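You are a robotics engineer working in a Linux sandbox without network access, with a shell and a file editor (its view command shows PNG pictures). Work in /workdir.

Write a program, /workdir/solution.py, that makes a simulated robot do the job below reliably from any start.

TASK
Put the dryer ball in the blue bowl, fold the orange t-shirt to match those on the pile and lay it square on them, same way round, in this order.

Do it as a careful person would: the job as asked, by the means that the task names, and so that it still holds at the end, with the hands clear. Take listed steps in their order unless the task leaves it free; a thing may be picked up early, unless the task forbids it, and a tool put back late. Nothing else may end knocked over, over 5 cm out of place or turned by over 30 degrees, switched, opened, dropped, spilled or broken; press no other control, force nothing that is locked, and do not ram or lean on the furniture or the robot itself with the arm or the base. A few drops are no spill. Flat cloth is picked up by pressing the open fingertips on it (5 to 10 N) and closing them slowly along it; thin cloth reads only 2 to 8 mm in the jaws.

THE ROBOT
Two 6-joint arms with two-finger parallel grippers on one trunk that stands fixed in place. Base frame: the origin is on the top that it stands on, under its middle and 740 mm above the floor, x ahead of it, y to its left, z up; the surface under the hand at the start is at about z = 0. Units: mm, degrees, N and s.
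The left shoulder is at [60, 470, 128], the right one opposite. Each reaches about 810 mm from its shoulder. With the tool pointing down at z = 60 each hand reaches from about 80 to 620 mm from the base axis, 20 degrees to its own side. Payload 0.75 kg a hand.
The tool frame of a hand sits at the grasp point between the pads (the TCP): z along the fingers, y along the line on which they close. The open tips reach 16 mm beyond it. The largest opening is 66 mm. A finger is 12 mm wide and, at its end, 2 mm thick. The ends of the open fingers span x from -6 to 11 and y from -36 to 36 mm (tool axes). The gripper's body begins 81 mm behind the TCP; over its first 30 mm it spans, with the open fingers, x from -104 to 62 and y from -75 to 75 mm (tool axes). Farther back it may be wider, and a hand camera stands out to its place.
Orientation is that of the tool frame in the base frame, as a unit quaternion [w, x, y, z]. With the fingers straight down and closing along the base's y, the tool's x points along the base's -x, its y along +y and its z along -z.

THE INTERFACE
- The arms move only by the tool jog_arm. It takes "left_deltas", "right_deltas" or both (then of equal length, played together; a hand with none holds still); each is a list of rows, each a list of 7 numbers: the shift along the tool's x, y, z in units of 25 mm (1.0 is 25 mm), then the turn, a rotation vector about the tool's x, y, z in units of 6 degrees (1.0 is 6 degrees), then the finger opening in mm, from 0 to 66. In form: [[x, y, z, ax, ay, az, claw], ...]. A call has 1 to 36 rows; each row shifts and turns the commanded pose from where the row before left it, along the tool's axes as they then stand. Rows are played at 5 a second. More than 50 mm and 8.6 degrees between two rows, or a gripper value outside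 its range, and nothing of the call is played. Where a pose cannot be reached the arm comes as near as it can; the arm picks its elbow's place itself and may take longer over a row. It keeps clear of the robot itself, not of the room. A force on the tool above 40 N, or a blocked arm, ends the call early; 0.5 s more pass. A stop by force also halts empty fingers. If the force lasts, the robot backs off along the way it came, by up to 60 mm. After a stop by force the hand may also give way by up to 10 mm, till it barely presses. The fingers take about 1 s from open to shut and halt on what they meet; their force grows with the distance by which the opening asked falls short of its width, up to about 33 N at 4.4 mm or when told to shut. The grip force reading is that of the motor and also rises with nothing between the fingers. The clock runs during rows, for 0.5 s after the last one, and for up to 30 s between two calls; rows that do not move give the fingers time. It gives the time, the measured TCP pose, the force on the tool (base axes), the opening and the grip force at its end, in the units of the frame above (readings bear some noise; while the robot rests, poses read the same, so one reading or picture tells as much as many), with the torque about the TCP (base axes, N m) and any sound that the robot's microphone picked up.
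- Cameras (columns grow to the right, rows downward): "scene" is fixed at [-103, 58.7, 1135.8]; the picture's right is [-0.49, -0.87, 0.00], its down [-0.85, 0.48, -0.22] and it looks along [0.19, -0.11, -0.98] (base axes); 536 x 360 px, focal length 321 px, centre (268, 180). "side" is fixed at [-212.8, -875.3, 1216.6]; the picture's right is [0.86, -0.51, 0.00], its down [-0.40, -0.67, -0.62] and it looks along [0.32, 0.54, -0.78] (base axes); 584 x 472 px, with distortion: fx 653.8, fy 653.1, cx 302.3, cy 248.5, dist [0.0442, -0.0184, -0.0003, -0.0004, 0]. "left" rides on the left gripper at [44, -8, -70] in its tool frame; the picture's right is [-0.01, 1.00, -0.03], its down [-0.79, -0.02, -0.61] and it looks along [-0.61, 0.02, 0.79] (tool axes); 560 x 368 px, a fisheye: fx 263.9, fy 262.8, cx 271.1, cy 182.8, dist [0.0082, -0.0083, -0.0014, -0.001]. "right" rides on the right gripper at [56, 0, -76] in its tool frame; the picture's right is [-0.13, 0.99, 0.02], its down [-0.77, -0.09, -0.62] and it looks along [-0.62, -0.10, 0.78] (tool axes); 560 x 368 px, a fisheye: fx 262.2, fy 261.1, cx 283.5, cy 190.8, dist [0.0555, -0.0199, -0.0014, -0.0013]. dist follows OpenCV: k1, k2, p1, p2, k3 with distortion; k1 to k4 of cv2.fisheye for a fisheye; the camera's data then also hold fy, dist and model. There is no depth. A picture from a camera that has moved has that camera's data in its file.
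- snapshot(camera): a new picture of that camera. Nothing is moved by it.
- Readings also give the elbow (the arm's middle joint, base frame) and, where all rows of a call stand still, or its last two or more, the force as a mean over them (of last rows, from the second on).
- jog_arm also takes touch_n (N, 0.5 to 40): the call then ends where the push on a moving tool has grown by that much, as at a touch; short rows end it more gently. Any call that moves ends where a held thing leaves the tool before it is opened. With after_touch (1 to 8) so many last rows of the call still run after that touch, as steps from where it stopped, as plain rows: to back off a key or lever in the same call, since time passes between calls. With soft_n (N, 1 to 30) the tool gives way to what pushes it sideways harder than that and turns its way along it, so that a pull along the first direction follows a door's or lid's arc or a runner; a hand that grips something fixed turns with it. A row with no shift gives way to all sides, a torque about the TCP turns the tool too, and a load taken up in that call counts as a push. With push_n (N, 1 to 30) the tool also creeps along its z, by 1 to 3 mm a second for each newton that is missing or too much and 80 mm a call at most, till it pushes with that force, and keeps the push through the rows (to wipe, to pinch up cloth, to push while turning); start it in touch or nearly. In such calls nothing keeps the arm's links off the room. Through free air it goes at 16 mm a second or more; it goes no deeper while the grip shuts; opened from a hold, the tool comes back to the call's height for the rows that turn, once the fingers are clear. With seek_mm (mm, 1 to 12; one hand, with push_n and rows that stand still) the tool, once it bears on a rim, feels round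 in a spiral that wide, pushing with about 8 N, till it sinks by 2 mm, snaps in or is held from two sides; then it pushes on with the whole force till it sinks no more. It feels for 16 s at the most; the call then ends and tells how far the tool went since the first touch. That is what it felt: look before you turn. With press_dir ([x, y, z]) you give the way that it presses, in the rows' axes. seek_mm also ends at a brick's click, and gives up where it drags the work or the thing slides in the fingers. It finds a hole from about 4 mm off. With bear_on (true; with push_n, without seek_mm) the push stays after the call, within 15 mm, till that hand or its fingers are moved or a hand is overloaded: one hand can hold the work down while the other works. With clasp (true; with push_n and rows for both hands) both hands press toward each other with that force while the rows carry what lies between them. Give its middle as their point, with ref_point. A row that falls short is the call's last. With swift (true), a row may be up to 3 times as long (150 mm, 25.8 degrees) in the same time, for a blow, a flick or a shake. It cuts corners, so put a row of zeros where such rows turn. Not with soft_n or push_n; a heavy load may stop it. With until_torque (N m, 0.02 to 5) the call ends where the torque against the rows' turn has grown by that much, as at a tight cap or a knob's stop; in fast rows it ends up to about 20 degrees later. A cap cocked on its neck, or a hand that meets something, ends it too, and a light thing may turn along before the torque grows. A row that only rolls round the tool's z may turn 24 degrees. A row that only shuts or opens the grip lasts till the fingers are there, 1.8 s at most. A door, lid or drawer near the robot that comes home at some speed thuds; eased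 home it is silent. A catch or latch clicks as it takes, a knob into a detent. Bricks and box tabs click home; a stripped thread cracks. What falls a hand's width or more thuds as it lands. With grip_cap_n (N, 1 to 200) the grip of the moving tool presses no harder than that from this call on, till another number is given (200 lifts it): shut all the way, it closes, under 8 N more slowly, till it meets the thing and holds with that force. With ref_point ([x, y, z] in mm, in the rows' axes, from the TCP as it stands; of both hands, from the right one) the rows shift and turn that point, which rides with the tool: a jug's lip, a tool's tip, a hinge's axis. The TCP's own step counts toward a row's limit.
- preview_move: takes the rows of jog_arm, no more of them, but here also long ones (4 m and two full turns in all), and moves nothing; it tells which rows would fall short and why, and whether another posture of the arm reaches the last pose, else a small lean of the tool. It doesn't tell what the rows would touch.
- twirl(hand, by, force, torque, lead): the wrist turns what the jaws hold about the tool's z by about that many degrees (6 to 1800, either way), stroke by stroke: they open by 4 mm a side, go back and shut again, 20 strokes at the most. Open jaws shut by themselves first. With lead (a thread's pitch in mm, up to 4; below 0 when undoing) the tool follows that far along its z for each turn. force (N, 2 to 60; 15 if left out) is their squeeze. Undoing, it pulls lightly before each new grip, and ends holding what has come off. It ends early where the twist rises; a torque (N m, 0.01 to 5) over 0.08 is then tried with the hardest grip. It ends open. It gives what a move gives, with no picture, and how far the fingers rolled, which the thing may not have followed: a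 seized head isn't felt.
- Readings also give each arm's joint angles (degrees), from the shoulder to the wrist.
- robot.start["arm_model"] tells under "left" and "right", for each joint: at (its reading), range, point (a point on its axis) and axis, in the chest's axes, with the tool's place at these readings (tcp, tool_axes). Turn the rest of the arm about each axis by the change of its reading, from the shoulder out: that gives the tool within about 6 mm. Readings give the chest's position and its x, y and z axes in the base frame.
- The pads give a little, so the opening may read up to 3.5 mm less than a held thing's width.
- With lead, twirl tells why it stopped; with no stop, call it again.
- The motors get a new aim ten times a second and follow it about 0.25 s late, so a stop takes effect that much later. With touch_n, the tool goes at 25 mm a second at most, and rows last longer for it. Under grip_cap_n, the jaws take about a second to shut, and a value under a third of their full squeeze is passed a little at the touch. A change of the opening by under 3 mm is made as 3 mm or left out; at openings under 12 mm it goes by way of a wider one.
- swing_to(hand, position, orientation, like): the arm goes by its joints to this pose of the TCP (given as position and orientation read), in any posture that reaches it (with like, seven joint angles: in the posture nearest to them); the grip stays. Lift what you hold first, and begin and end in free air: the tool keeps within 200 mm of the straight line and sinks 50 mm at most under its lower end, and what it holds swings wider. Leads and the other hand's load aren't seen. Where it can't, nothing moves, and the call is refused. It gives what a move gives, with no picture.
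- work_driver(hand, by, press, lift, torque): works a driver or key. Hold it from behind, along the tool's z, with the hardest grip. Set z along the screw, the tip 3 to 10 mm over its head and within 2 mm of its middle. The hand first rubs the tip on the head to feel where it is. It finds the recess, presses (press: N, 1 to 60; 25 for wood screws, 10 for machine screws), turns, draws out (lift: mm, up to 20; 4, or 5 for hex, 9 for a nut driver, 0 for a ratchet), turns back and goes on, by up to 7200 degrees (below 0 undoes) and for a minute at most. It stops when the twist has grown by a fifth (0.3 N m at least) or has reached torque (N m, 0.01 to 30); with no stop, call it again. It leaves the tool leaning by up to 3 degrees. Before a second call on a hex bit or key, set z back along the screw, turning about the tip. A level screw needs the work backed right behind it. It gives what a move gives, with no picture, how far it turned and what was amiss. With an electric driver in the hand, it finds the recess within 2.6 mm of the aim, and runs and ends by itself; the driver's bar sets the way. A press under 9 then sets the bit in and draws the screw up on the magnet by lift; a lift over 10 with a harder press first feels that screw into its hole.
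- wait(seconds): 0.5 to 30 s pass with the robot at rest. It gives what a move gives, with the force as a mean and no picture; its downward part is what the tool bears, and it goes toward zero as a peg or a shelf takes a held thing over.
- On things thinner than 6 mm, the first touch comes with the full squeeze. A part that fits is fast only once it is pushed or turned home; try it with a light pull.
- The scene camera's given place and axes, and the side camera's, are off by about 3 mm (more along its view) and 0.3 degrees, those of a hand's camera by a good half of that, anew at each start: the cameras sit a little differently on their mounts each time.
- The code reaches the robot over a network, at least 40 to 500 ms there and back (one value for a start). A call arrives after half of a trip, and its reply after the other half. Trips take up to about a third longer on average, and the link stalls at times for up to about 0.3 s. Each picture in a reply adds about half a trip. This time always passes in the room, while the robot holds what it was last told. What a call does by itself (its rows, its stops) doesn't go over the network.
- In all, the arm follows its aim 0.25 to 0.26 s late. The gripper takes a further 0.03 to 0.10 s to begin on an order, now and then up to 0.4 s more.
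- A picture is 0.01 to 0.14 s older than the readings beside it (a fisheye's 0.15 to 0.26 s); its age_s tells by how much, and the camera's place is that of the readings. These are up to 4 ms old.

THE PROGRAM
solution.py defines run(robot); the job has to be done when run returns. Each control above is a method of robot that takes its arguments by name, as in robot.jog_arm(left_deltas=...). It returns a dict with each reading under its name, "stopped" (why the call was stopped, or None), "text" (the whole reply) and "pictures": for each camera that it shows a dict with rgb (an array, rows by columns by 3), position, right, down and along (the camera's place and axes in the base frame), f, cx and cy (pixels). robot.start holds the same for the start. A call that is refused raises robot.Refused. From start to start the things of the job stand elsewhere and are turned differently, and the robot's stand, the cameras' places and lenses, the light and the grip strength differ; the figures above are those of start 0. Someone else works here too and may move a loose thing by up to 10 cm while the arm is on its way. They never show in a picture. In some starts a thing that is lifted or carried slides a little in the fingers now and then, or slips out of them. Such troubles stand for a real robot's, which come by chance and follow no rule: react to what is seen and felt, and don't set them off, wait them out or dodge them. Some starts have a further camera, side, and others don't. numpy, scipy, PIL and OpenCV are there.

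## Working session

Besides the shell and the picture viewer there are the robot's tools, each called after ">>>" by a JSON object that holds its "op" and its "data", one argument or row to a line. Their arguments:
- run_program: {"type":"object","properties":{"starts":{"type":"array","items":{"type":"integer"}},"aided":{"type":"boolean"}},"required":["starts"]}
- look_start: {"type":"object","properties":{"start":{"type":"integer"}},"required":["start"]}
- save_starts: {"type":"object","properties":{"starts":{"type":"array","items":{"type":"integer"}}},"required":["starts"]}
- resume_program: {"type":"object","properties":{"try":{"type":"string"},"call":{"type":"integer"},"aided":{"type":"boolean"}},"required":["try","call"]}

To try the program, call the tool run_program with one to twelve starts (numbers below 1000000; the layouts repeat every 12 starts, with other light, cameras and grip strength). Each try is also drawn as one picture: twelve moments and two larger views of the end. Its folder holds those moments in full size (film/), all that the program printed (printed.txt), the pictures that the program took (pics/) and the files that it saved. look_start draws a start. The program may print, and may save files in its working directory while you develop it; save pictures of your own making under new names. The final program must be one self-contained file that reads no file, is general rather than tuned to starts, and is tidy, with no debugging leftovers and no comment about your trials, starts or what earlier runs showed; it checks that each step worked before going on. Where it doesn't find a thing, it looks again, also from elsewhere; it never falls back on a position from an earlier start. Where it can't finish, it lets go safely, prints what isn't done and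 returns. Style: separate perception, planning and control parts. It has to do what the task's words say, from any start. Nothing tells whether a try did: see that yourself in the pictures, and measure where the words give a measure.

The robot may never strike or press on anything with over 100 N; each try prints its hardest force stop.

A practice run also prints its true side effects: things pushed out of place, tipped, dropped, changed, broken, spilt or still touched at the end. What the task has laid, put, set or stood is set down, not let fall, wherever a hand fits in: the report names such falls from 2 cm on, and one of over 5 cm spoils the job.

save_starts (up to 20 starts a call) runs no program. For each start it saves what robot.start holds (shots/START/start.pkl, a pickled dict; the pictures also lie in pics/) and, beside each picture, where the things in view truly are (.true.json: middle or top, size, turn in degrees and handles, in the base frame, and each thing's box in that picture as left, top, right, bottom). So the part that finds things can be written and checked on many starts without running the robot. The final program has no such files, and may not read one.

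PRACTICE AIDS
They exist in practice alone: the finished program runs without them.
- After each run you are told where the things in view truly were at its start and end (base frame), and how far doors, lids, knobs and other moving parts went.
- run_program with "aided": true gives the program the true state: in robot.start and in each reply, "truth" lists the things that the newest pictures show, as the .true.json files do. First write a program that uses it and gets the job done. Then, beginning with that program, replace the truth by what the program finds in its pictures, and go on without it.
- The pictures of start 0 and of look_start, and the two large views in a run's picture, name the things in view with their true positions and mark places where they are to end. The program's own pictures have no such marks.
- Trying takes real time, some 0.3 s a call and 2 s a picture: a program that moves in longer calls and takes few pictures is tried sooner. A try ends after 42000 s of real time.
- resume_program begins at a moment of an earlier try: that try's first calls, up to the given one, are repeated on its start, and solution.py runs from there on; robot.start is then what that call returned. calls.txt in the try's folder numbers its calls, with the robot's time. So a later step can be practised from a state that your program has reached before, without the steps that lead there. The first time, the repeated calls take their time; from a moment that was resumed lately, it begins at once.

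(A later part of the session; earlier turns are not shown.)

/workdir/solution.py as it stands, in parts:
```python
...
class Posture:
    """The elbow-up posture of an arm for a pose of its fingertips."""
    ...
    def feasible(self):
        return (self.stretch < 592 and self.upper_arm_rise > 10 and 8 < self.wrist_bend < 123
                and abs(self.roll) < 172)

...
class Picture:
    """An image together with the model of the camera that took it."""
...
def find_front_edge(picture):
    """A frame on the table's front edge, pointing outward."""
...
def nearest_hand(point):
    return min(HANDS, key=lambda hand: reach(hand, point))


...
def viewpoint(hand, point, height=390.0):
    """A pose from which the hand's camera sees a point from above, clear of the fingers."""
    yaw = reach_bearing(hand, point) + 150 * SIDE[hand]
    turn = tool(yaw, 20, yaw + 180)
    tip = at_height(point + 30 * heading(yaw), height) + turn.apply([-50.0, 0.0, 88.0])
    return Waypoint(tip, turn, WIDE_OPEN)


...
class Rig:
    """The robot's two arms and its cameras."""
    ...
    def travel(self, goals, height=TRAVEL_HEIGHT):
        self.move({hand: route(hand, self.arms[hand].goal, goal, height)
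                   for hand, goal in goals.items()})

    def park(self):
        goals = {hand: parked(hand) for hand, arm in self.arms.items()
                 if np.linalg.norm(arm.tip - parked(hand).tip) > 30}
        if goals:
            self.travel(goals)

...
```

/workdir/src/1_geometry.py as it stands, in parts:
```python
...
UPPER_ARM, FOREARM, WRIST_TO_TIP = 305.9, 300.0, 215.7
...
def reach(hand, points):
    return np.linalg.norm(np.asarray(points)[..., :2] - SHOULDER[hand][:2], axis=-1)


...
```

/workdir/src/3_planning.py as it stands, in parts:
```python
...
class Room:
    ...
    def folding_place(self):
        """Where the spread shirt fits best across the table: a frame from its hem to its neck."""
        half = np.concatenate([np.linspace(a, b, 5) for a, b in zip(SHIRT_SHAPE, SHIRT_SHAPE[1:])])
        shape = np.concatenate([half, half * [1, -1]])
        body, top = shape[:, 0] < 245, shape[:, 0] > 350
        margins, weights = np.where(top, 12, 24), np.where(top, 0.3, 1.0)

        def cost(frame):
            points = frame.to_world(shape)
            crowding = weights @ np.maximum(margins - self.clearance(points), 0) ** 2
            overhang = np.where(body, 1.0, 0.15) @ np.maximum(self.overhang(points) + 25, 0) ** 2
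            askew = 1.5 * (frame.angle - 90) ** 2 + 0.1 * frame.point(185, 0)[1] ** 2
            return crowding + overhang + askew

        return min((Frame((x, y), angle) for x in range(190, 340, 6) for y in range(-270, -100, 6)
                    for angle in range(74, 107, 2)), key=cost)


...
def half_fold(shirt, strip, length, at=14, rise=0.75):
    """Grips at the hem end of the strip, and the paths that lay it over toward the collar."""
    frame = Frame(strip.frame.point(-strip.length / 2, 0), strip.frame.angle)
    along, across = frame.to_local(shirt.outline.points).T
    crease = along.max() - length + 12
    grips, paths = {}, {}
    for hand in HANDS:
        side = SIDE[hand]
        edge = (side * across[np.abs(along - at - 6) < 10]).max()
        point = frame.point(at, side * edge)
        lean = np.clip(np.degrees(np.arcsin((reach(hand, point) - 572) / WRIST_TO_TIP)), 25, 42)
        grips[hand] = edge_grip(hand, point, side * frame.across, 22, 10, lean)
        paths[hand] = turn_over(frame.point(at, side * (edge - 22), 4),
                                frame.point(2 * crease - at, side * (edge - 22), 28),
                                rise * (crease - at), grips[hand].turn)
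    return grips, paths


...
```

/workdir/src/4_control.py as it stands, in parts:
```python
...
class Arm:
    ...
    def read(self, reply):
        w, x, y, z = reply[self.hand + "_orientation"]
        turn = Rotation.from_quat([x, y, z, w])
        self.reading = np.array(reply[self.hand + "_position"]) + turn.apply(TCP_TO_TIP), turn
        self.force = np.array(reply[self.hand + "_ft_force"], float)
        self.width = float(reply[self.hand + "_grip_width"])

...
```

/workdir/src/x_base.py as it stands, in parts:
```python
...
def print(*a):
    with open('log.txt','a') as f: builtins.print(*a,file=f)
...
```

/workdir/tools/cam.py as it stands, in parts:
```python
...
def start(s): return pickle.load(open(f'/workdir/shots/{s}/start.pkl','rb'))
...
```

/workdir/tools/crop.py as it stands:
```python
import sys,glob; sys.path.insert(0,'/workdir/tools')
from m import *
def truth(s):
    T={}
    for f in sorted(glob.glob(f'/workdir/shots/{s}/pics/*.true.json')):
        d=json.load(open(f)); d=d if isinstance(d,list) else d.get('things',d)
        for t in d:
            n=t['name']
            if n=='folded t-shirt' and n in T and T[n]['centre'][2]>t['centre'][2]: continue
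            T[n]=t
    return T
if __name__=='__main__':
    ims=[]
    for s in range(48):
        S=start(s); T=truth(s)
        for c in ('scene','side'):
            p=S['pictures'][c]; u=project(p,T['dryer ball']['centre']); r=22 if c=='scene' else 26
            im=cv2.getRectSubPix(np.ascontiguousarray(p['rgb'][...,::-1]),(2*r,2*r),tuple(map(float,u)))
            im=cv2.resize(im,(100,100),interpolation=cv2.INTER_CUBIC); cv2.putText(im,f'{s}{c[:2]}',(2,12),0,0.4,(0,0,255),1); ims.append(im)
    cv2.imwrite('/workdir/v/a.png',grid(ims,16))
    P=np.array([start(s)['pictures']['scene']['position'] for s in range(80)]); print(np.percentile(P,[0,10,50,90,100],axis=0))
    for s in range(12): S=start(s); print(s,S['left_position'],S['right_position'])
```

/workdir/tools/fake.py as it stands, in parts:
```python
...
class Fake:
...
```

```bash
cd /workdir && cat src/4_control.py src/5_task.py
```

```text
# ======================================================================================
# Control
# ======================================================================================

ROWS_PER_SECOND, ROWS_PER_CALL = 5, 36
SHIFT_UNIT, TURN_UNIT = 25.0, 6.0
LONGEST_SHIFT, LONGEST_TURN = 46.0, 8.3


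class Setback(Exception):
    """A step did not go as planned."""


class Arm:
    """What is known of one arm: its last command, its readings and its calibration."""

    def __init__(self, hand, reply):
        self.hand = hand
        self.calibration = Calibration(hand)
        self.read(reply)
        self.adopt_reading()
        self.opening = min(self.width, 66.0)

    def read(self, reply):
        w, x, y, z = reply[self.hand + "_orientation"]
        turn = Rotation.from_quat([x, y, z, w])
        self.reading = np.array(reply[self.hand + "_position"]) + turn.apply(TCP_TO_TIP), turn
        self.force = np.array(reply[self.hand + "_ft_force"], float)
        self.width = float(reply[self.hand + "_grip_width"])

    def adopt_reading(self):
        self.command = self.reading

    @property
    def tip(self):
        return self.calibration.corrected(*self.reading)[0]

    @property
    def goal(self):
        return Waypoint(*self.calibration.corrected(*self.command), self.opening)

    @property
    def lag(self):
        """How far sideways the fingertips have come to rest from their command."""
        return np.clip((self.reading[0] - self.command[0])[:2], -6, 6)

    @property
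    def stiffness(self):
        """Newtons for each mm by which the fingertips are commanded into the table."""
        return float(np.clip(1.2 * (510 / reach(self.hand, self.tip)) ** 2.5, 0.5, 4.0))

    def command_for(self, tip, turn):
        for spare in (0, 4, 8, 12, 16, 20):
            leaning = within_reach(self.hand, tip, turn, spare)
            if leaning is not None:
                command = self.calibration.corrected(tip, leaning, -1)
                if Posture(self.hand, *command).feasible():
                    return command
        raise Setback(f"the {self.hand} hand cannot reach {np.round(tip)}")

    def rows_needed(self, command, speed, swift):
        shift = np.linalg.norm(command[0] - self.command[0])
        turn = np.degrees((self.command[1].inv() * command[1]).magnitude())
        fewest = max(shift / LONGEST_SHIFT, turn / LONGEST_TURN) / (2 if swift else 1)
        return int(np.ceil(max(shift * ROWS_PER_SECOND / speed, fewest, 1)))

    def rows_to(self, command, opening, count):
        """Rows that lead evenly to a new command, which then counts as given."""
        (tip, turn), first_opening = self.command, self.opening
        stride = (command[0] - tip) / count
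        spin = (turn.inv() * command[1]).as_rotvec(degrees=True) / count
        step = Rotation.from_rotvec(spin, degrees=True)
        rows = []
        for width in np.linspace(first_opening, opening, count + 1)[1:]:
            shift = turn.inv().apply(stride) + TCP_TO_TIP - step.apply(TCP_TO_TIP)
            rows.append(np.r_[shift / SHIFT_UNIT, spin / TURN_UNIT, width].tolist())
            turn = turn * step
        self.command, self.opening = command, opening
        return rows


class Rig:
    """The robot's two arms and its cameras."""

    def __init__(self, robot):
        self.robot = robot
        self.arms = {hand: Arm(hand, robot.start) for hand in HANDS}

    def picture(self, camera, outline=None, z=CLOTH_LEVEL, spread=2.5):
        """A new picture. A hand camera first calibrates its arm on the shirt's outline, if given."""
        picture = Picture(self.robot.snapshot(camera=camera)["pictures"][camera])
        arm = self.arms.get(camera)
        if arm and outline:
            arm.calibration.observe_outline(*arm.reading, picture.position, shirt_edge_rays(picture),
                                            outline, z, spread)
        if arm:
            picture.displace(*arm.calibration.error(*arm.reading))
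        return picture

    def travel(self, goals, height=TRAVEL_HEIGHT):
        self.move({hand: route(hand, self.arms[hand].goal, goal, height)
                   for hand, goal in goals.items()})

    def park(self):
        goals = {hand: parked(hand) for hand, arm in self.arms.items()
                 if np.linalg.norm(arm.tip - parked(hand).tip) > 30}
        if goals:
            self.travel(goals)

    def move(self, paths, **options):
        """Lead the hands through their waypoints, in step with each other."""
        rows = {hand: [] for hand in paths}
        legs = {hand: self._legs(hand, path) for hand, path in paths.items()}
        for index in range(max(map(len, legs.values()))):
            leg = {hand: own[min(index, len(own) - 1)] for hand, own in legs.items()}
            count = max(self.arms[hand].rows_needed(command, speed, options.get("swift"))
                        for hand, (command, _, speed) in leg.items())
            for hand, (command, opening, _) in leg.items():
                rows[hand] += self.arms[hand].rows_to(command, opening, count)
        self._play(rows, options)

    def _legs(self, hand, path):
        arm = self.arms[hand]
        last, legs = arm.goal, []
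        for waypoint in path:
            last = Waypoint(*(old if new is None else new for old, new in zip(last, waypoint)))
            legs.append((arm.command_for(last.tip, last.turn), last.opening, last.speed))
        return legs

    def _play(self, rows, options):
        for first in range(0, max(map(len, rows.values())), ROWS_PER_CALL):
            part = {hand + "_deltas": own[first:first + ROWS_PER_CALL] for hand, own in rows.items()}
            reply = self.robot.jog_arm(**part, **options)
            for arm in self.arms.values():
                arm.read(reply)
            if reply["stopped"] or "out of reach" in reply["text"]:
                for hand in rows:
                    self.arms[hand].adopt_reading()
                raise Setback(f"a move was cut short ({reply['stopped'] or 'out of reach'})")

    def press(self, spots, level=1.0, force=9.0):
        """Lower the fingertips to a surface at about this level until each hand bears on it."""
        paths = {}
        for hand, spot in spots.items():
            arm = self.arms[hand]
            aim = np.asarray(spot)[:2] - arm.lag
            paths[hand] = [Waypoint(at_height(aim, arm.goal.tip[2] - 4), speed=60),
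                           Waypoint(at_height(aim, level + 12), speed=120),
                           Waypoint(at_height(aim, level - force / arm.stiffness), speed=50)]
        for _ in range(6):
            self.move(paths)
            lacking = {hand: force - self.arms[hand].force[2] for hand in spots}
            paths = {hand: [Waypoint(self.arms[hand].goal.tip
                                     - UP * (lack / self.arms[hand].stiffness + 1.5 * (lack > 4)))]
                     for hand, lack in lacking.items() if not -7 < lack < 2.5}
            if not paths:
                return
        raise Setback("the fingertips did not come to rest on the surface")

    def feel_table(self, hand, spot):
        """Touch the bare table gently, to learn its height for this arm."""
        arm = self.arms[hand]
        self.travel({hand: Waypoint(at_height(spot, 24), tool(reach_bearing(hand, spot)), 20.0)})
        idle = arm.force[2]
        for z in np.arange(14.0, -40.0, -min(4.0, 8 / arm.stiffness)):
            self.move({hand: [Waypoint(at_height(spot, z), speed=50)]})
            if arm.force[2] > idle + 6:
                arm.calibration.observe_height(*arm.reading, 0.0)
                return
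        raise Setback("the table was not felt")

    def pinch(self, grips, level=1.0):
        """Press the open fingertips on the cloth and close them slowly along it."""
        self.press({hand: grip.spot for hand, grip in grips.items()}, level)
        self.move({hand: [Waypoint(self.arms[hand].goal.tip + share * at_height(grip.slide, 0),
                                   opening=(1 - share) * grip.opening)
                          for share in (0.25, 0.5, 0.75, 1, 1, 1)] for hand, grip in grips.items()})

    def let_go(self, hands, opening=28.0):
        """Open the fingers and draw them out backward."""
        self.move({hand: [Waypoint(opening=opening)] for hand in hands})
        goals = {hand: self.arms[hand].goal for hand in hands}
        self.move({hand: [Waypoint(goal.tip - 35 * goal.turn.apply(UP) + 8 * UP, speed=100)]
                   for hand, goal in goals.items()})


# ======================================================================================
# The job
# ======================================================================================

LOOKOUTS = [(290, 330), (120, 200), (300, 60), (300, -360), (120, -200), (300, -60)]
BALL_GRIP, FULL_GRIP = 14, 200


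class Job:
    """The steps of the job; each one looks first and checks its result."""

    def __init__(self, robot):
        self.rig = Rig(robot)
        self.arms = self.rig.arms
        self.room = None

    # ---- looking ---------------------------------------------------------------------

    def search(self, finder, name, side):
        """Find a thing in the scene picture, else from above with the hands, one side first."""
        self.rig.park()
        found = finder(self.rig.picture("scene"))
        for spot in sorted(LOOKOUTS, key=lambda spot: -side * spot[1]):
            if found is None:
                hand = nearest_hand(spot)
                self.rig.travel({hand: viewpoint(hand, spot)})
                found = finder(self.rig.picture(hand))
                self.rig.park()
        if found is None:
            raise Setback(f"{name} was not found")
        log("found", name, found)
        return found

    def look_at_shirt(self, z=CLOTH_LEVEL):
        """The shirt in the scene picture, filled in by the hand cameras where it is hidden."""
        self.rig.park()
        pictures = [self.rig.picture("scene")]
        shirt = Shirt(pictures, z)
        for lookout in LOOKOUTS:
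            if shirt.area > 8000 and (len(shirt.cut_off) < 40 or len(pictures) > 2):
                return shirt
            spot = np.median(shirt.cut_off, axis=0) if len(shirt.cut_off) >= 40 else lookout
            hand = nearest_hand(spot)
            self.rig.travel({hand: viewpoint(hand, np.clip(spot, (170, -400), (330, 400)))})
            pictures.append(self.rig.picture(hand, shirt.outline, z, spread=5.0))
            self.rig.park()
            shirt = Shirt(pictures, z)
        raise Setback("the orange t-shirt was not found")

    def survey(self):
        pile = self.search(find_pile, "the pile", 1)
        bowl = self.search(find_bowl, "the blue bowl", -1)
        self.room = Room(self.search(find_front_edge, "the table's edge", -1), bowl, pile)

    # ---- the ball --------------------------------------------------------------------

    def put_ball_in_bowl(self):
        bowl = self.search(find_bowl, "the blue bowl", -1)
        ball = self.search(find_ball, "the dryer ball", 1)
        hand = nearest_hand(bowl.centre)
        if reach(hand, ball.centre) > 540 and nearest_hand(ball.centre) != hand:
            other = nearest_hand(ball.centre)
            spot = self.room.handover_spot(self.look_at_shirt())
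            self.pick_ball(other, ball)
            self.carry_ball(other, spot)
            self.set_ball_down(other, spot, 0.0)
            ball = self.search(lambda picture: find_ball(picture, spot), "the dryer ball", 1)
        self.pick_ball(hand, ball)
        self.carry_ball(hand, bowl.centre)
        self.set_ball_down(hand, bowl.centre, 3.0)

    def pick_ball(self, hand, ball):
        arm = self.arms[hand]
        for _ in range(4):
            yaw = reach_bearing(hand, ball.centre)
            turn = tool(yaw, -np.clip((200 - reach(hand, ball.centre)) / 4, 0, 20), yaw)
            self.rig.travel({hand: Waypoint(at_height(ball.centre, 72), turn, WIDE_OPEN)}, 95)
            ball = find_ball(self.rig.picture(hand), ball.centre)
            if ball is None:
                raise Setback("the dryer ball is no longer where it was")
            if np.linalg.norm(ball.centre - arm.tip[:2]) < 20:
                break
        spot = ball.centre - arm.lag
        self.rig.move({hand: [Waypoint(at_height(spot, 62), speed=50),
                              Waypoint(at_height(spot, ball.radius - 16), speed=70)]})
        self.rig.move({hand: [Waypoint(opening=0.0)] * 2}, grip_cap_n=BALL_GRIP)
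        if arm.width < 40:
            raise Setback("the fingers missed the dryer ball")

    def carry_ball(self, hand, spot):
        goal = Waypoint(at_height(spot, 70), tool(reach_bearing(hand, spot)), speed=130)
        self.rig.travel({hand: goal}, 100)
        if self.arms[hand].width < 35:
            raise Setback("the dryer ball slipped out")

    def set_ball_down(self, hand, spot, level):
        self.rig.press({hand: spot}, level + 12, force=8.0)
        self.rig.move({hand: [Waypoint(opening=WIDE_OPEN)] * 2}, grip_cap_n=FULL_GRIP)
        self.rig.move({hand: [Waypoint(self.arms[hand].goal.tip + 60 * UP, speed=80)]})

    # ---- the shirt -------------------------------------------------------------------

    def take(self, shirt, grips, z=CLOTH_LEVEL, spread=2.5):
        self.rig.travel({hand: Waypoint(at_height(grip.spot, z + 32), grip.turn, grip.opening)
                         for hand, grip in grips.items()})
        for hand in grips:
            self.rig.picture(hand, shirt.outline, z, spread)
        self.rig.pinch(grips)

    def handle(self, shirt, grips, paths, z=CLOTH_LEVEL, spread=2.5):
        self.take(shirt, grips, z, spread)
        self.rig.move(paths)
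        self.rig.picture("side")
        self.rig.let_go(grips)
        return self.look_at_shirt()
```

```bash
cd /workdir && cat src/x_debug.py exp.py; cat /tmp/t/pl.py; cat mk; cat tools/mm.py
```

```text
# ---------------- development only
import os,time,pickle,builtins,traceback
np.set_printoptions(suppress=True,precision=1,linewidth=200)
def log(*a):
    with open('log.txt','a') as f: builtins.print(*a,file=f)
START=int(os.getcwd().split('start')[-1].split('_')[0]) if 'start' in os.getcwd() else 0
class Spy:
    def __init__(s,robot):
        s.r=robot; s.start=robot.start; s.Refused=robot.Refused; s.n=0; s.t0=time.time(); s.rig=None; s.truth=[]; s.ball=(0,0,0)
    def __getattr__(s,name):
        def call(**k):
            r=getattr(s.r,name)(**k); s.n+=1
            if name=='snapshot':
                s.truth=r.get('truth',[])
                for t in s.truth:
                    if t['name'].startswith('orange') and k['camera']=='scene': log('   truth',s.n,np.int_(t['own_corners']).tolist(),'neck',t['neck'],'open',t['lies_open'],'top',t['top_z'],'box',np.int_(t['corners'])[:,:2].tolist())
                    if t['name']=='dryer ball' and np.linalg.norm(np.subtract(t['centre'],s.ball))>1: s.ball=t['centre']; log('   true ball',t['centre'])
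            elif 'time_s' in r and s.rig:
                who='/'.join([f.name for f in traceback.extract_stack()[:-1] if f.name not in('move','_play','travel')][-2:])
                out=[]
                for h,a in s.rig.arms.items():
                    if h+'_deltas' in k or name!='jog_arm':
                        a.read(r); lean=np.degrees(np.arccos(-a.reading[1].as_matrix()[2,2]))
                        out.append(f"{h[0]}{np.int_(a.tip.round())} e{np.int_((a.reading[0]-a.command[0]).round())} F{np.int_(a.force.round())} w{a.width} L{lean:.0f}")
                log(' '.join(f"[{s.n} {r['time_s']:.0f}s/{time.time()-s.t0:.0f}] {who} {' | '.join(out)}".split()))
                extra=[l for l in r['text'].split('\n') if l and not l.startswith(('time_s','left_','right_','chest','left joints','right joints','stops so'))]
                if extra: log('   !!',extra)
            if s.rig:
                os.makedirs('st',exist_ok=True)
                pickle.dump({h:(a.command,a.opening,a.calibration.offsets,a.calibration.information,a.reading) for h,a in s.rig.arms.items()},open(f'st/{s.n}.pkl','wb'))
            return r
        return call
def resume(robot,tr,n):
    spy=Spy(robot); spy.n=n
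    if 'left_position' not in spy.start: spy.start=spy.wait(seconds=0.5)
    rig=Rig(spy); spy.rig=rig
    for h,v in pickle.load(open(f'/workdir/runs/{tr}/st/{n}.pkl','rb')).items():
        a=rig.arms[h]; a.command,a.opening,a.calibration.offsets,a.calibration.information=v[:4]
    return rig

Frame.__repr__=lambda f:f'F({f.origin},{f.angle:.1f})'
def spied(robot):
    spy=Spy(robot); job=Job(spy); spy.rig=job.rig; return job

def run(robot):
    j=spied(robot); rig=j.rig; k=START%12
    j.survey(); spot=j.room.handover_spot(j.look_at_shirt())
    for h in HANDS:
        rig.feel_table(h,spot); rig.park()
    j.put_ball_in_bowl()
    room=j.room; sh=j.look_at_shirt()
    g=sleeve_grips(sh); sh=j.handle(sh,g,stretch_paths(g,room),20,8)
    b=fit_body(sh.outline); place=room.folding_place(); log(b,place)
    g=hem_grips(sh,b); swift=k%2==1; lift,lay=spread_paths(g,b,True,place,65 if swift else 45)
    j.take(sh,g); rig.move(lift); rig.move(lay,swift=swift); rig.let_go(g); sh=j.look_at_shirt()
    b=fit_body(sh.outline); log(b,b.frame.to_local(sh.outline.points).max(0),b.frame.to_local(sh.outline.points).min(0))
    for side in (1,-1): sh=j.handle(sh,*side_fold(sh,b.frame,side,182,room))
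    strip=box_around(sh.mask,b.frame.angle); log('strip',strip)
    sh=j.handle(sh,*half_fold(sh,strip,222,rise=[0.75,0.55][k//2%2]),8,4)
    sh=j.look_at_shirt(14); parcel=box_around(sh.mask,b.frame.angle); log('parcel',parcel); rig.picture('side')
    pile=j.search(find_pile,'pile',1)
    g,path=stacking('left',parcel,pile,depth=[22,32,45][k//4])
    j.take(sh,{'left':g},16,4); rig.move({'left':path[:3]}); rig.picture('side'); rig.move({'left':path[3:]}); rig.let_go(['left'],40)
    sh=j.look_at_shirt(75); log('final',box_around(sh.mask,pile.frame.angle)); rig.picture('side')
    rig.travel({'left':viewpoint('left',pile.frame.origin)}); rig.picture('left'); rig.park()
import sys; sys.path[:0]=['/workdir','/workdir/tools']
from crop import *
from fake import Fake
import solution as S, time
S.log=lambda *a:0
EDGE=[(480,-2.5),(452,-6),(468,2),(462,5),(470,-2.5),(468,0),(472,-3.5),(490,-1),(456,-2.5),(458,1),(460,.5),(462,1)]
class Sh:
    def __init__(s,F,poly):
        m=np.zeros(S.GRID.shape[:2],np.uint8); cv2.fillPoly(m,[np.int32((F.to_world(poly)-S.GRID_ORIGIN)/2)[:,::-1]],1); s.mask=m>0; s.outline=S.outline_of(s.mask)
FULL=np.r_[S.SHIRT_SHAPE,S.SHIRT_SHAPE[::-1]*[1,-1]]; rect=lambda a,b,w:np.array([(a,w),(b,w),(b,-w),(a,-w)],float)
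ims=[]
for d in sorted(glob.glob('/workdir/runs/010_*'),key=lambda d:int(d.split('start')[-1])%12):
    s=int(d.split('start')[-1]); k=s%12; T=truth(s); f=sorted(glob.glob(d+'/pics/*scene.png'))[1]; P=S.Picture(load(f))
    room=S.Room(S.Frame((EDGE[k][0],0),EDGE[k][1]),S.Round(np.array(T['enamel bowl']['centre'][:2]),60),S.Box(S.Frame(T['folded t-shirt']['centre'],T['folded t-shirt']['yaw']-90),214,177))
    rig=S.Rig(Fake(s,[])); rig.park(); out=[]
    def go(name,g,*ps):
        try:
            rig.travel({h:S.Waypoint(S.at_height(x.spot,3),x.turn,x.opening) for h,x in g.items()}); L=lambda:[int(np.degrees(np.arccos(min(1,-rig.arms[h].command[1].as_matrix()[2,2])))) for h in S.HANDS]; a=L()
            for p in ps: rig.move(p)
            out.append(f'{name}{a}{L()}'.replace(' ','')); rig.let_go(g); rig.park()
        except S.Setback as e: out.append(f'{name} FAIL {e}')
    sh=S.Shirt([P]+([S.Picture(load(d+'/pics/012_left.png'))] if s==55 else [])); g=S.sleeve_grips(sh); go('s1',g,S.stretch_paths(g,room))
    t=time.time(); pl=room.folding_place(); t=time.time()-t
    im=top(load(f),0,-50,520,-380,380,2.9,False)[:196,:262].copy(); px=lambda q:(int((380-q[1])/2.9),int((520-q[0])/2.9))
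    cv2.polylines(im,[np.int32([px(q) for q in pl.to_world(FULL)])],1,(0,0,255))
    for h,x in g.items(): e=x.turn.apply([0,25,0])[:2]; cv2.line(im,px(x.spot+e),px(x.spot-e),(255,0,0),2); cv2.circle(im,px(S.stretch_paths(g,room)[h][-1].tip),3,(0,0,0),-1)
    ims.append(im)
    sh=Sh(S.Frame((400,0),180),rect(0,290,157)); b=S.fit_body(sh.outline); g=S.hem_grips(sh,b); lift,lay=S.spread_paths(g,b,True,pl); go('s2',g,lift,lay)
    sh=Sh(pl,FULL)
    for side in(1,-1): go('f',*S.side_fold(sh,pl,side,182,room))
    sh=Sh(pl,rect(0,415,92)); go('h',*S.half_fold(sh,S.box_around(sh.mask,90),222))
    sh=Sh(pl,rect(193,415,92)); g,p=S.stacking('left',S.box_around(sh.mask,90),room.pile); go('t',{'left':g},{'left':p})
    print(k,pl,round(pl.to_local(lay['left'][0].tip)[0]),*out)
print(t); cv2.imwrite('/workdir/v/a.png',grid(ims,6))
#!/bin/sh
cd /workdir; cat src/[1-5]_*.py src/x_debug.py exp.py > solution.py; date
"""mm.py run[:s1,s2] [cams] [slice a:b of pictures] [W]: pictures of every start of a run"""
from m import *
def dirs(spec):
    a,_,ss=spec.partition(':')
    n=max(int(os.path.basename(d).split('_')[0]) for d in glob.glob('/workdir/runs/*')) if a=='last' else int(a)
    ds=sorted(glob.glob(f'/workdir/runs/{n:03d}_*'),key=lambda d:int(d.split('start')[-1].split('_')[0]))
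    return [d for d in ds if not ss or d.split('start')[-1] in ss.split(',')]
if __name__=='__main__':
    cams=(sys.argv[2] if len(sys.argv)>2 else 'scene,side,left,right').split(',')
    sl=sys.argv[3] if len(sys.argv)>3 else ':'
    W=int(sys.argv[4]) if len(sys.argv)>4 else 420
    rows=[]
    for d in dirs(sys.argv[1]):
        fs=[f for f in sorted(glob.glob(d+'/pics/*.png')) if os.path.basename(f)[:-4].split('_')[1] in cams and not os.path.basename(f).startswith('000')]
        fs=eval(f'fs[{sl}]') if ':' in sl else [fs[int(i)] for i in sl.split(',') if -len(fs)<=int(i)<len(fs)]
        r=[tile(f,W,W*5//6) for f in fs]
        for t in r: cv2.putText(t,'s'+d.split('start')[-1],(4,34),0,0.55,(0,0,255),2)
        rows.append(r)
    n=max(map(len,rows)); c=max(1,1700//W)
    if n<=c: c=c//n*n
    ims=[]
    for r in rows: ims+=r+[np.zeros((W*5//6,W,3),np.uint8)]*((n-len(r)) if n<=c else (-len(r))%c)
    cv2.imwrite('/workdir/v/a.png',grid(ims,c))
```

```bash
cd /workdir && python - <<'E'
p='src/3_planning.py'; s=open(p).read()
s=s.replace("lean = np.clip(np.degrees(np.arcsin((reach(hand, point) - 572) / WRIST_TO_TIP)), 25, 42)","lean = np.interp(reach(hand, point), (663, 716), (25, 42))")
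open(p,'w').write(s)
E
./mk; rm -f v/a.png; cd tools && python /tmp/t/pl.py; cat fake.py
```

```text
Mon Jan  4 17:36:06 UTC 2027
0 F([ 244. -174.],92.0) 330 s1[0,0][20,19] s2[0,0][14,0] f[0,0][50,49] f[0,0][49,49] h[24,25][24,46] t[0,0][34,0]
1 F([ 190. -258.],106.0) 400 s1[0,0][20,19] s2[0,0][47,0] f[0,0][50,50] f[0,0][49,50] h[45,24][41,24] t[0,0][34,0]
2 F([ 238. -174.],92.0) 330 s1[0,0][19,19] s2[0,0][14,0] f[0,0][50,49] f[0,0][50,49] h[24,25][24,44] t[0,0][34,0]
3 F([ 220. -246.],82.0) 400 s1[0,0][19,19] s2[0,0][25,0] f[0,0][50,50] f[0,0][50,49] h[35,25][35,26] t[0,0][34,0]
4 F([ 262. -186.],94.0) 340 s1[0,0][19,19] s2[0,0][17,0] f[0,0][50,49] f[0,0][49,49] h[25,25][25,44] t[0,0][35,0]
5 F([ 208. -204.],84.0) 380 s1[0,0][19,19] s2[0,0][15,0] f[0,0][50,50] f[0,0][50,49] h[25,25][25,34] t[0,0][35,0]
6 F([ 232. -180.],90.0) 340 s1[0,0][19,19] s2[0,0][13,0] f[0,0][49,50] f[0,0][49,50] h[25,25][25,42] t[0,0][34,0]
7 F([ 226. -150.],88.0) 310 s1[0,0][19,19] s2[0,0][3,0] f[0,0][50,50] f[0,0][50,49] h[25,24][25,52] t[0,0][34,0]
8 F([ 244. -162.],94.0) 320 s1[0,0][19,19] s2[0,0][12,0] f[0,0][49,49] f[0,0][49,49] h[24,24][24,50] t[0,0][35,0]
9 F([ 190. -258.],106.0) 400 s1[0,0][19,19] s2[0,0][47,0] f[0,0][50,50] f[0,0][49,50] h[45,24][41,24] t[0,0][35,0]
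10 F([ 202. -198.],84.0) 370 s1[0,0][20,19] s2[0,0][13,0] f[0,0][50,50] f[0,0][50,50] h[25,25][25,36] t[0,0][35,0]
11 F([ 190. -252.],106.0) 400 s1[0,0][19,19] s2[0,0][45,0] f[0,0][50,50] f[0,0][49,50] h[43,24][42,24] t[0,0][35,0]
0.7255573272705078
"""kinematic stand-in for the robot: replays saved scene pictures, to catch plain bugs"""
import sys; sys.path.insert(0,'/workdir'); sys.path.insert(0,'/workdir/tools')
from cam import *
from scipy.spatial.transform import Rotation as R
class Fake:
    class Refused(Exception): pass
    def __init__(s,st,scenes):
        s.start=start(st); s.s=dict(s.start); s.scenes=list(scenes)
    def jog_arm(s,**k):
        n=0
        for h in ('left','right'):
            if h+'_deltas' not in k: continue
            q=s.s[h+'_orientation']; r=R.from_quat([*q[1:],q[0]]); p=np.array(s.s[h+'_position']); n=len(k[h+'_deltas']); assert 1<=n<=36
            for row in k[h+'_deltas']:
                row=np.array(row); assert np.linalg.norm(row[:3])<=2 and np.linalg.norm(row[3:6])*6<=8.6 and 0<=row[6]<=66,row
                p=p+r.apply(row[:3]*25); r=r*R.from_rotvec(row[3:6]*6,degrees=True)
            q=r.as_quat(); s.s[h+'_orientation']=[q[3],*q[:3]]; s.s[h+'_position']=p; s.s[h+'_grip_width']=max(3,row[6])
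            s.s[h+'_ft_force']=[0,0,9 if (p+r.apply([0,0,16]))[2]<8 else 0]
        s.s['time_s']+=n/5+0.7
        return dict(s.s,text='',stopped=None)
    def wait(s,seconds): return dict(s.s,text='',stopped=None)
    def snapshot(s,camera):
        p=s.start['pictures'][camera]
        if camera=='scene' and s.scenes: p=load(s.scenes.pop(0) if len(s.scenes)>1 else s.scenes[0])
        if camera in('left','right'): p=dict(p,rgb=p['rgb']*0)
        return {'pictures':{camera:p}}
```

View /workdir/v/a.png

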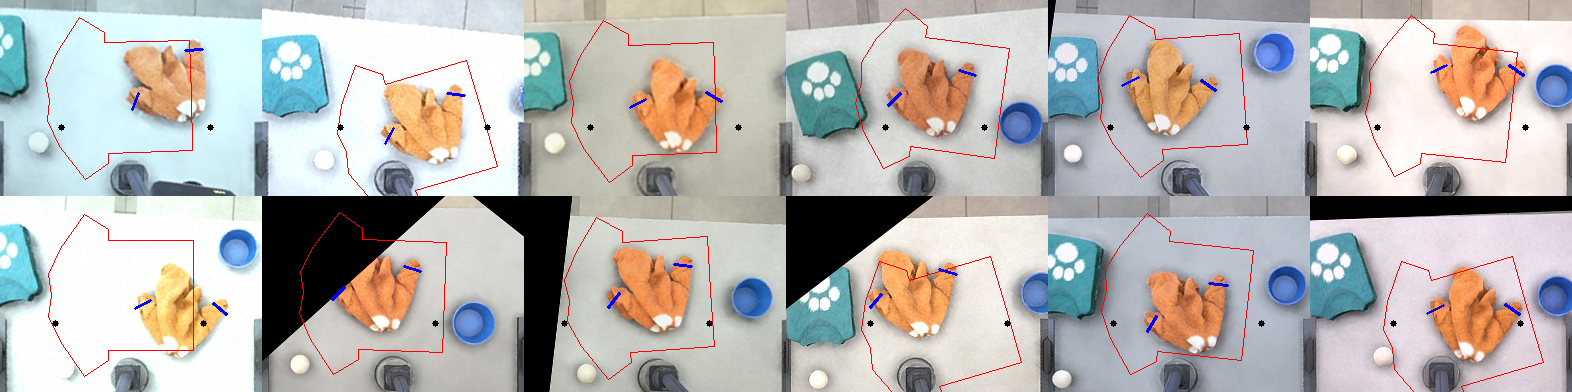

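```bash
cd /workdir && python - <<'E'
p='src/3_planning.py'; s=open(p).read()
s=s.replace("shape = np.concatenate([half, half * [1, -1]])","shape = np.concatenate([half * [1, share] for share in (1, 0.7, -0.7, -1)])")
s=s.replace("for x in range(190, 340, 6)","for x in range(208, 340, 6)")
open(p,'w').write(s)
E
./mk; rm -f v/a.png; cd tools && python /tmp/t/pl.py
```

```text
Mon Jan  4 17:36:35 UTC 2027
0 F([ 244. -174.],92.0) 330 s1[0,0][20,19] s2[0,0][14,0] f[0,0][50,49] f[0,0][49,49] h[24,25][24,46] t[0,0][34,0]
1 F([ 208. -234.],82.0) 400 s1[0,0][20,19] s2[0,0][21,0] f[0,0][50,50] f[0,0][50,49] h[31,24][31,28] t[0,0][34,0]
2 F([ 238. -174.],92.0) 330 s1[0,0][19,19] s2[0,0][14,0] f[0,0][50,49] f[0,0][50,49] h[24,25][24,44] t[0,0][34,0]
3 F([ 214. -246.],78.0) 400 s1[0,0][19,19] s2[0,0][23,0] f[0,0][44,49] f[1,0][49,50] h[33,25][33,26] t[0,0][34,0]
4 F([ 274. -186.],96.0) 330 s1[0,0][19,19] s2[0,0][19,0] f[0,0][50,50] f[0,0][50,50] h[25,24][25,43] t[0,0][35,0]
5 F([ 208. -204.],84.0) 380 s1[0,0][19,19] s2[0,0][15,0] f[0,0][50,50] f[0,0][50,49] h[25,25][25,34] t[0,0][35,0]
6 F([ 232. -180.],90.0) 340 s1[0,0][19,19] s2[0,0][13,0] f[0,0][49,50] f[0,0][49,50] h[25,25][25,42] t[0,0][34,0]
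7 F([ 226. -150.],86.0) 310 s1[0,0][19,19] s2[0,0][1,0] f[0,0][50,49] f[0,0][50,49] h[24,24][24,54] t[0,0][35,0]
8 F([ 244. -162.],94.0) 320 s1[0,0][19,19] s2[0,0][12,0] f[0,0][49,49] f[0,0][49,49] h[24,24][24,50] t[0,0][35,0]
9 F([ 208. -246.],80.0) 400 s1[0,0][19,19] s2[0,0][24,0] f[0,0][50,49] f[0,0][50,49] h[33,24][33,24] t[0,0][35,0]
10 F([ 208. -204.],84.0) 380 s1[0,0][20,19] s2[0,0][15,0] f[0,0][50,50] f[0,0][50,49] h[25,25][25,34] t[0,0][35,0]
11 F([ 208. -240.],80.0) 400 s1[0,0][19,19] s2[0,0][22,0] f[0,0][50,49] f[0,0][50,49] h[32,24][32,26] t[0,0][35,0]
0.8109028339385986
```

```bash
cd /workdir/tools && cat > /tmp/t/v.py <<'E'
import sys; sys.path[:0]=['/workdir','/workdir/tools']
from crop import *
from fake import Fake
import solution as S
rig=S.Rig(Fake(0,[])); rig.park()
for sp in S.LOOKOUTS+[(170,400),(330,400),(170,0),(330,0),(330,-400),(204,274)]:
    h=S.nearest_hand(sp); w=S.viewpoint(h,sp); P=S.Posture(h,w.tip,w.turn)
    try: rig.travel({h:w}); rig.park(); ok='ok'
    except S.Setback as e: ok=e
    print(sp,h,P.feasible(),round(P.stretch),round(P.wrist_bend),round(P.roll),ok)
v=[]
S.log=lambda *a:v.append(a[1])
for s in range(0,80):
    S.find_front_edge(S.Picture(start(s)['pictures']['scene']))
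print([(i,float(x)) for i,x in enumerate(v) if x<0.5])
E
python /tmp/t/v.py
```

```text
(290, 330) left True 405 92 -132 ok
(120, 200) left True 408 92 -133 ok
(300, 60) left True 524 88 -142 ok
(300, -360) right True 403 93 132 ok
(120, -200) right True 408 92 133 ok
(300, -60) right True 524 88 142 ok
(170, 400) left True 371 117 -94 ok
(330, 400) left True 409 92 -133 ok
(170, 0) left True 529 88 -142 ok
(330, 0) left True 573 94 -145 ok
(330, -400) right True 409 92 133 ok
(204, 274) left True 395 95 -130 ok
[(6, 0.33), (11, 0.49), (43, 0.47), (51, 0.44), (55, 0.26), (59, 0.29), (62, 0.49), (63, 0.48), (69, 0.42)]
```

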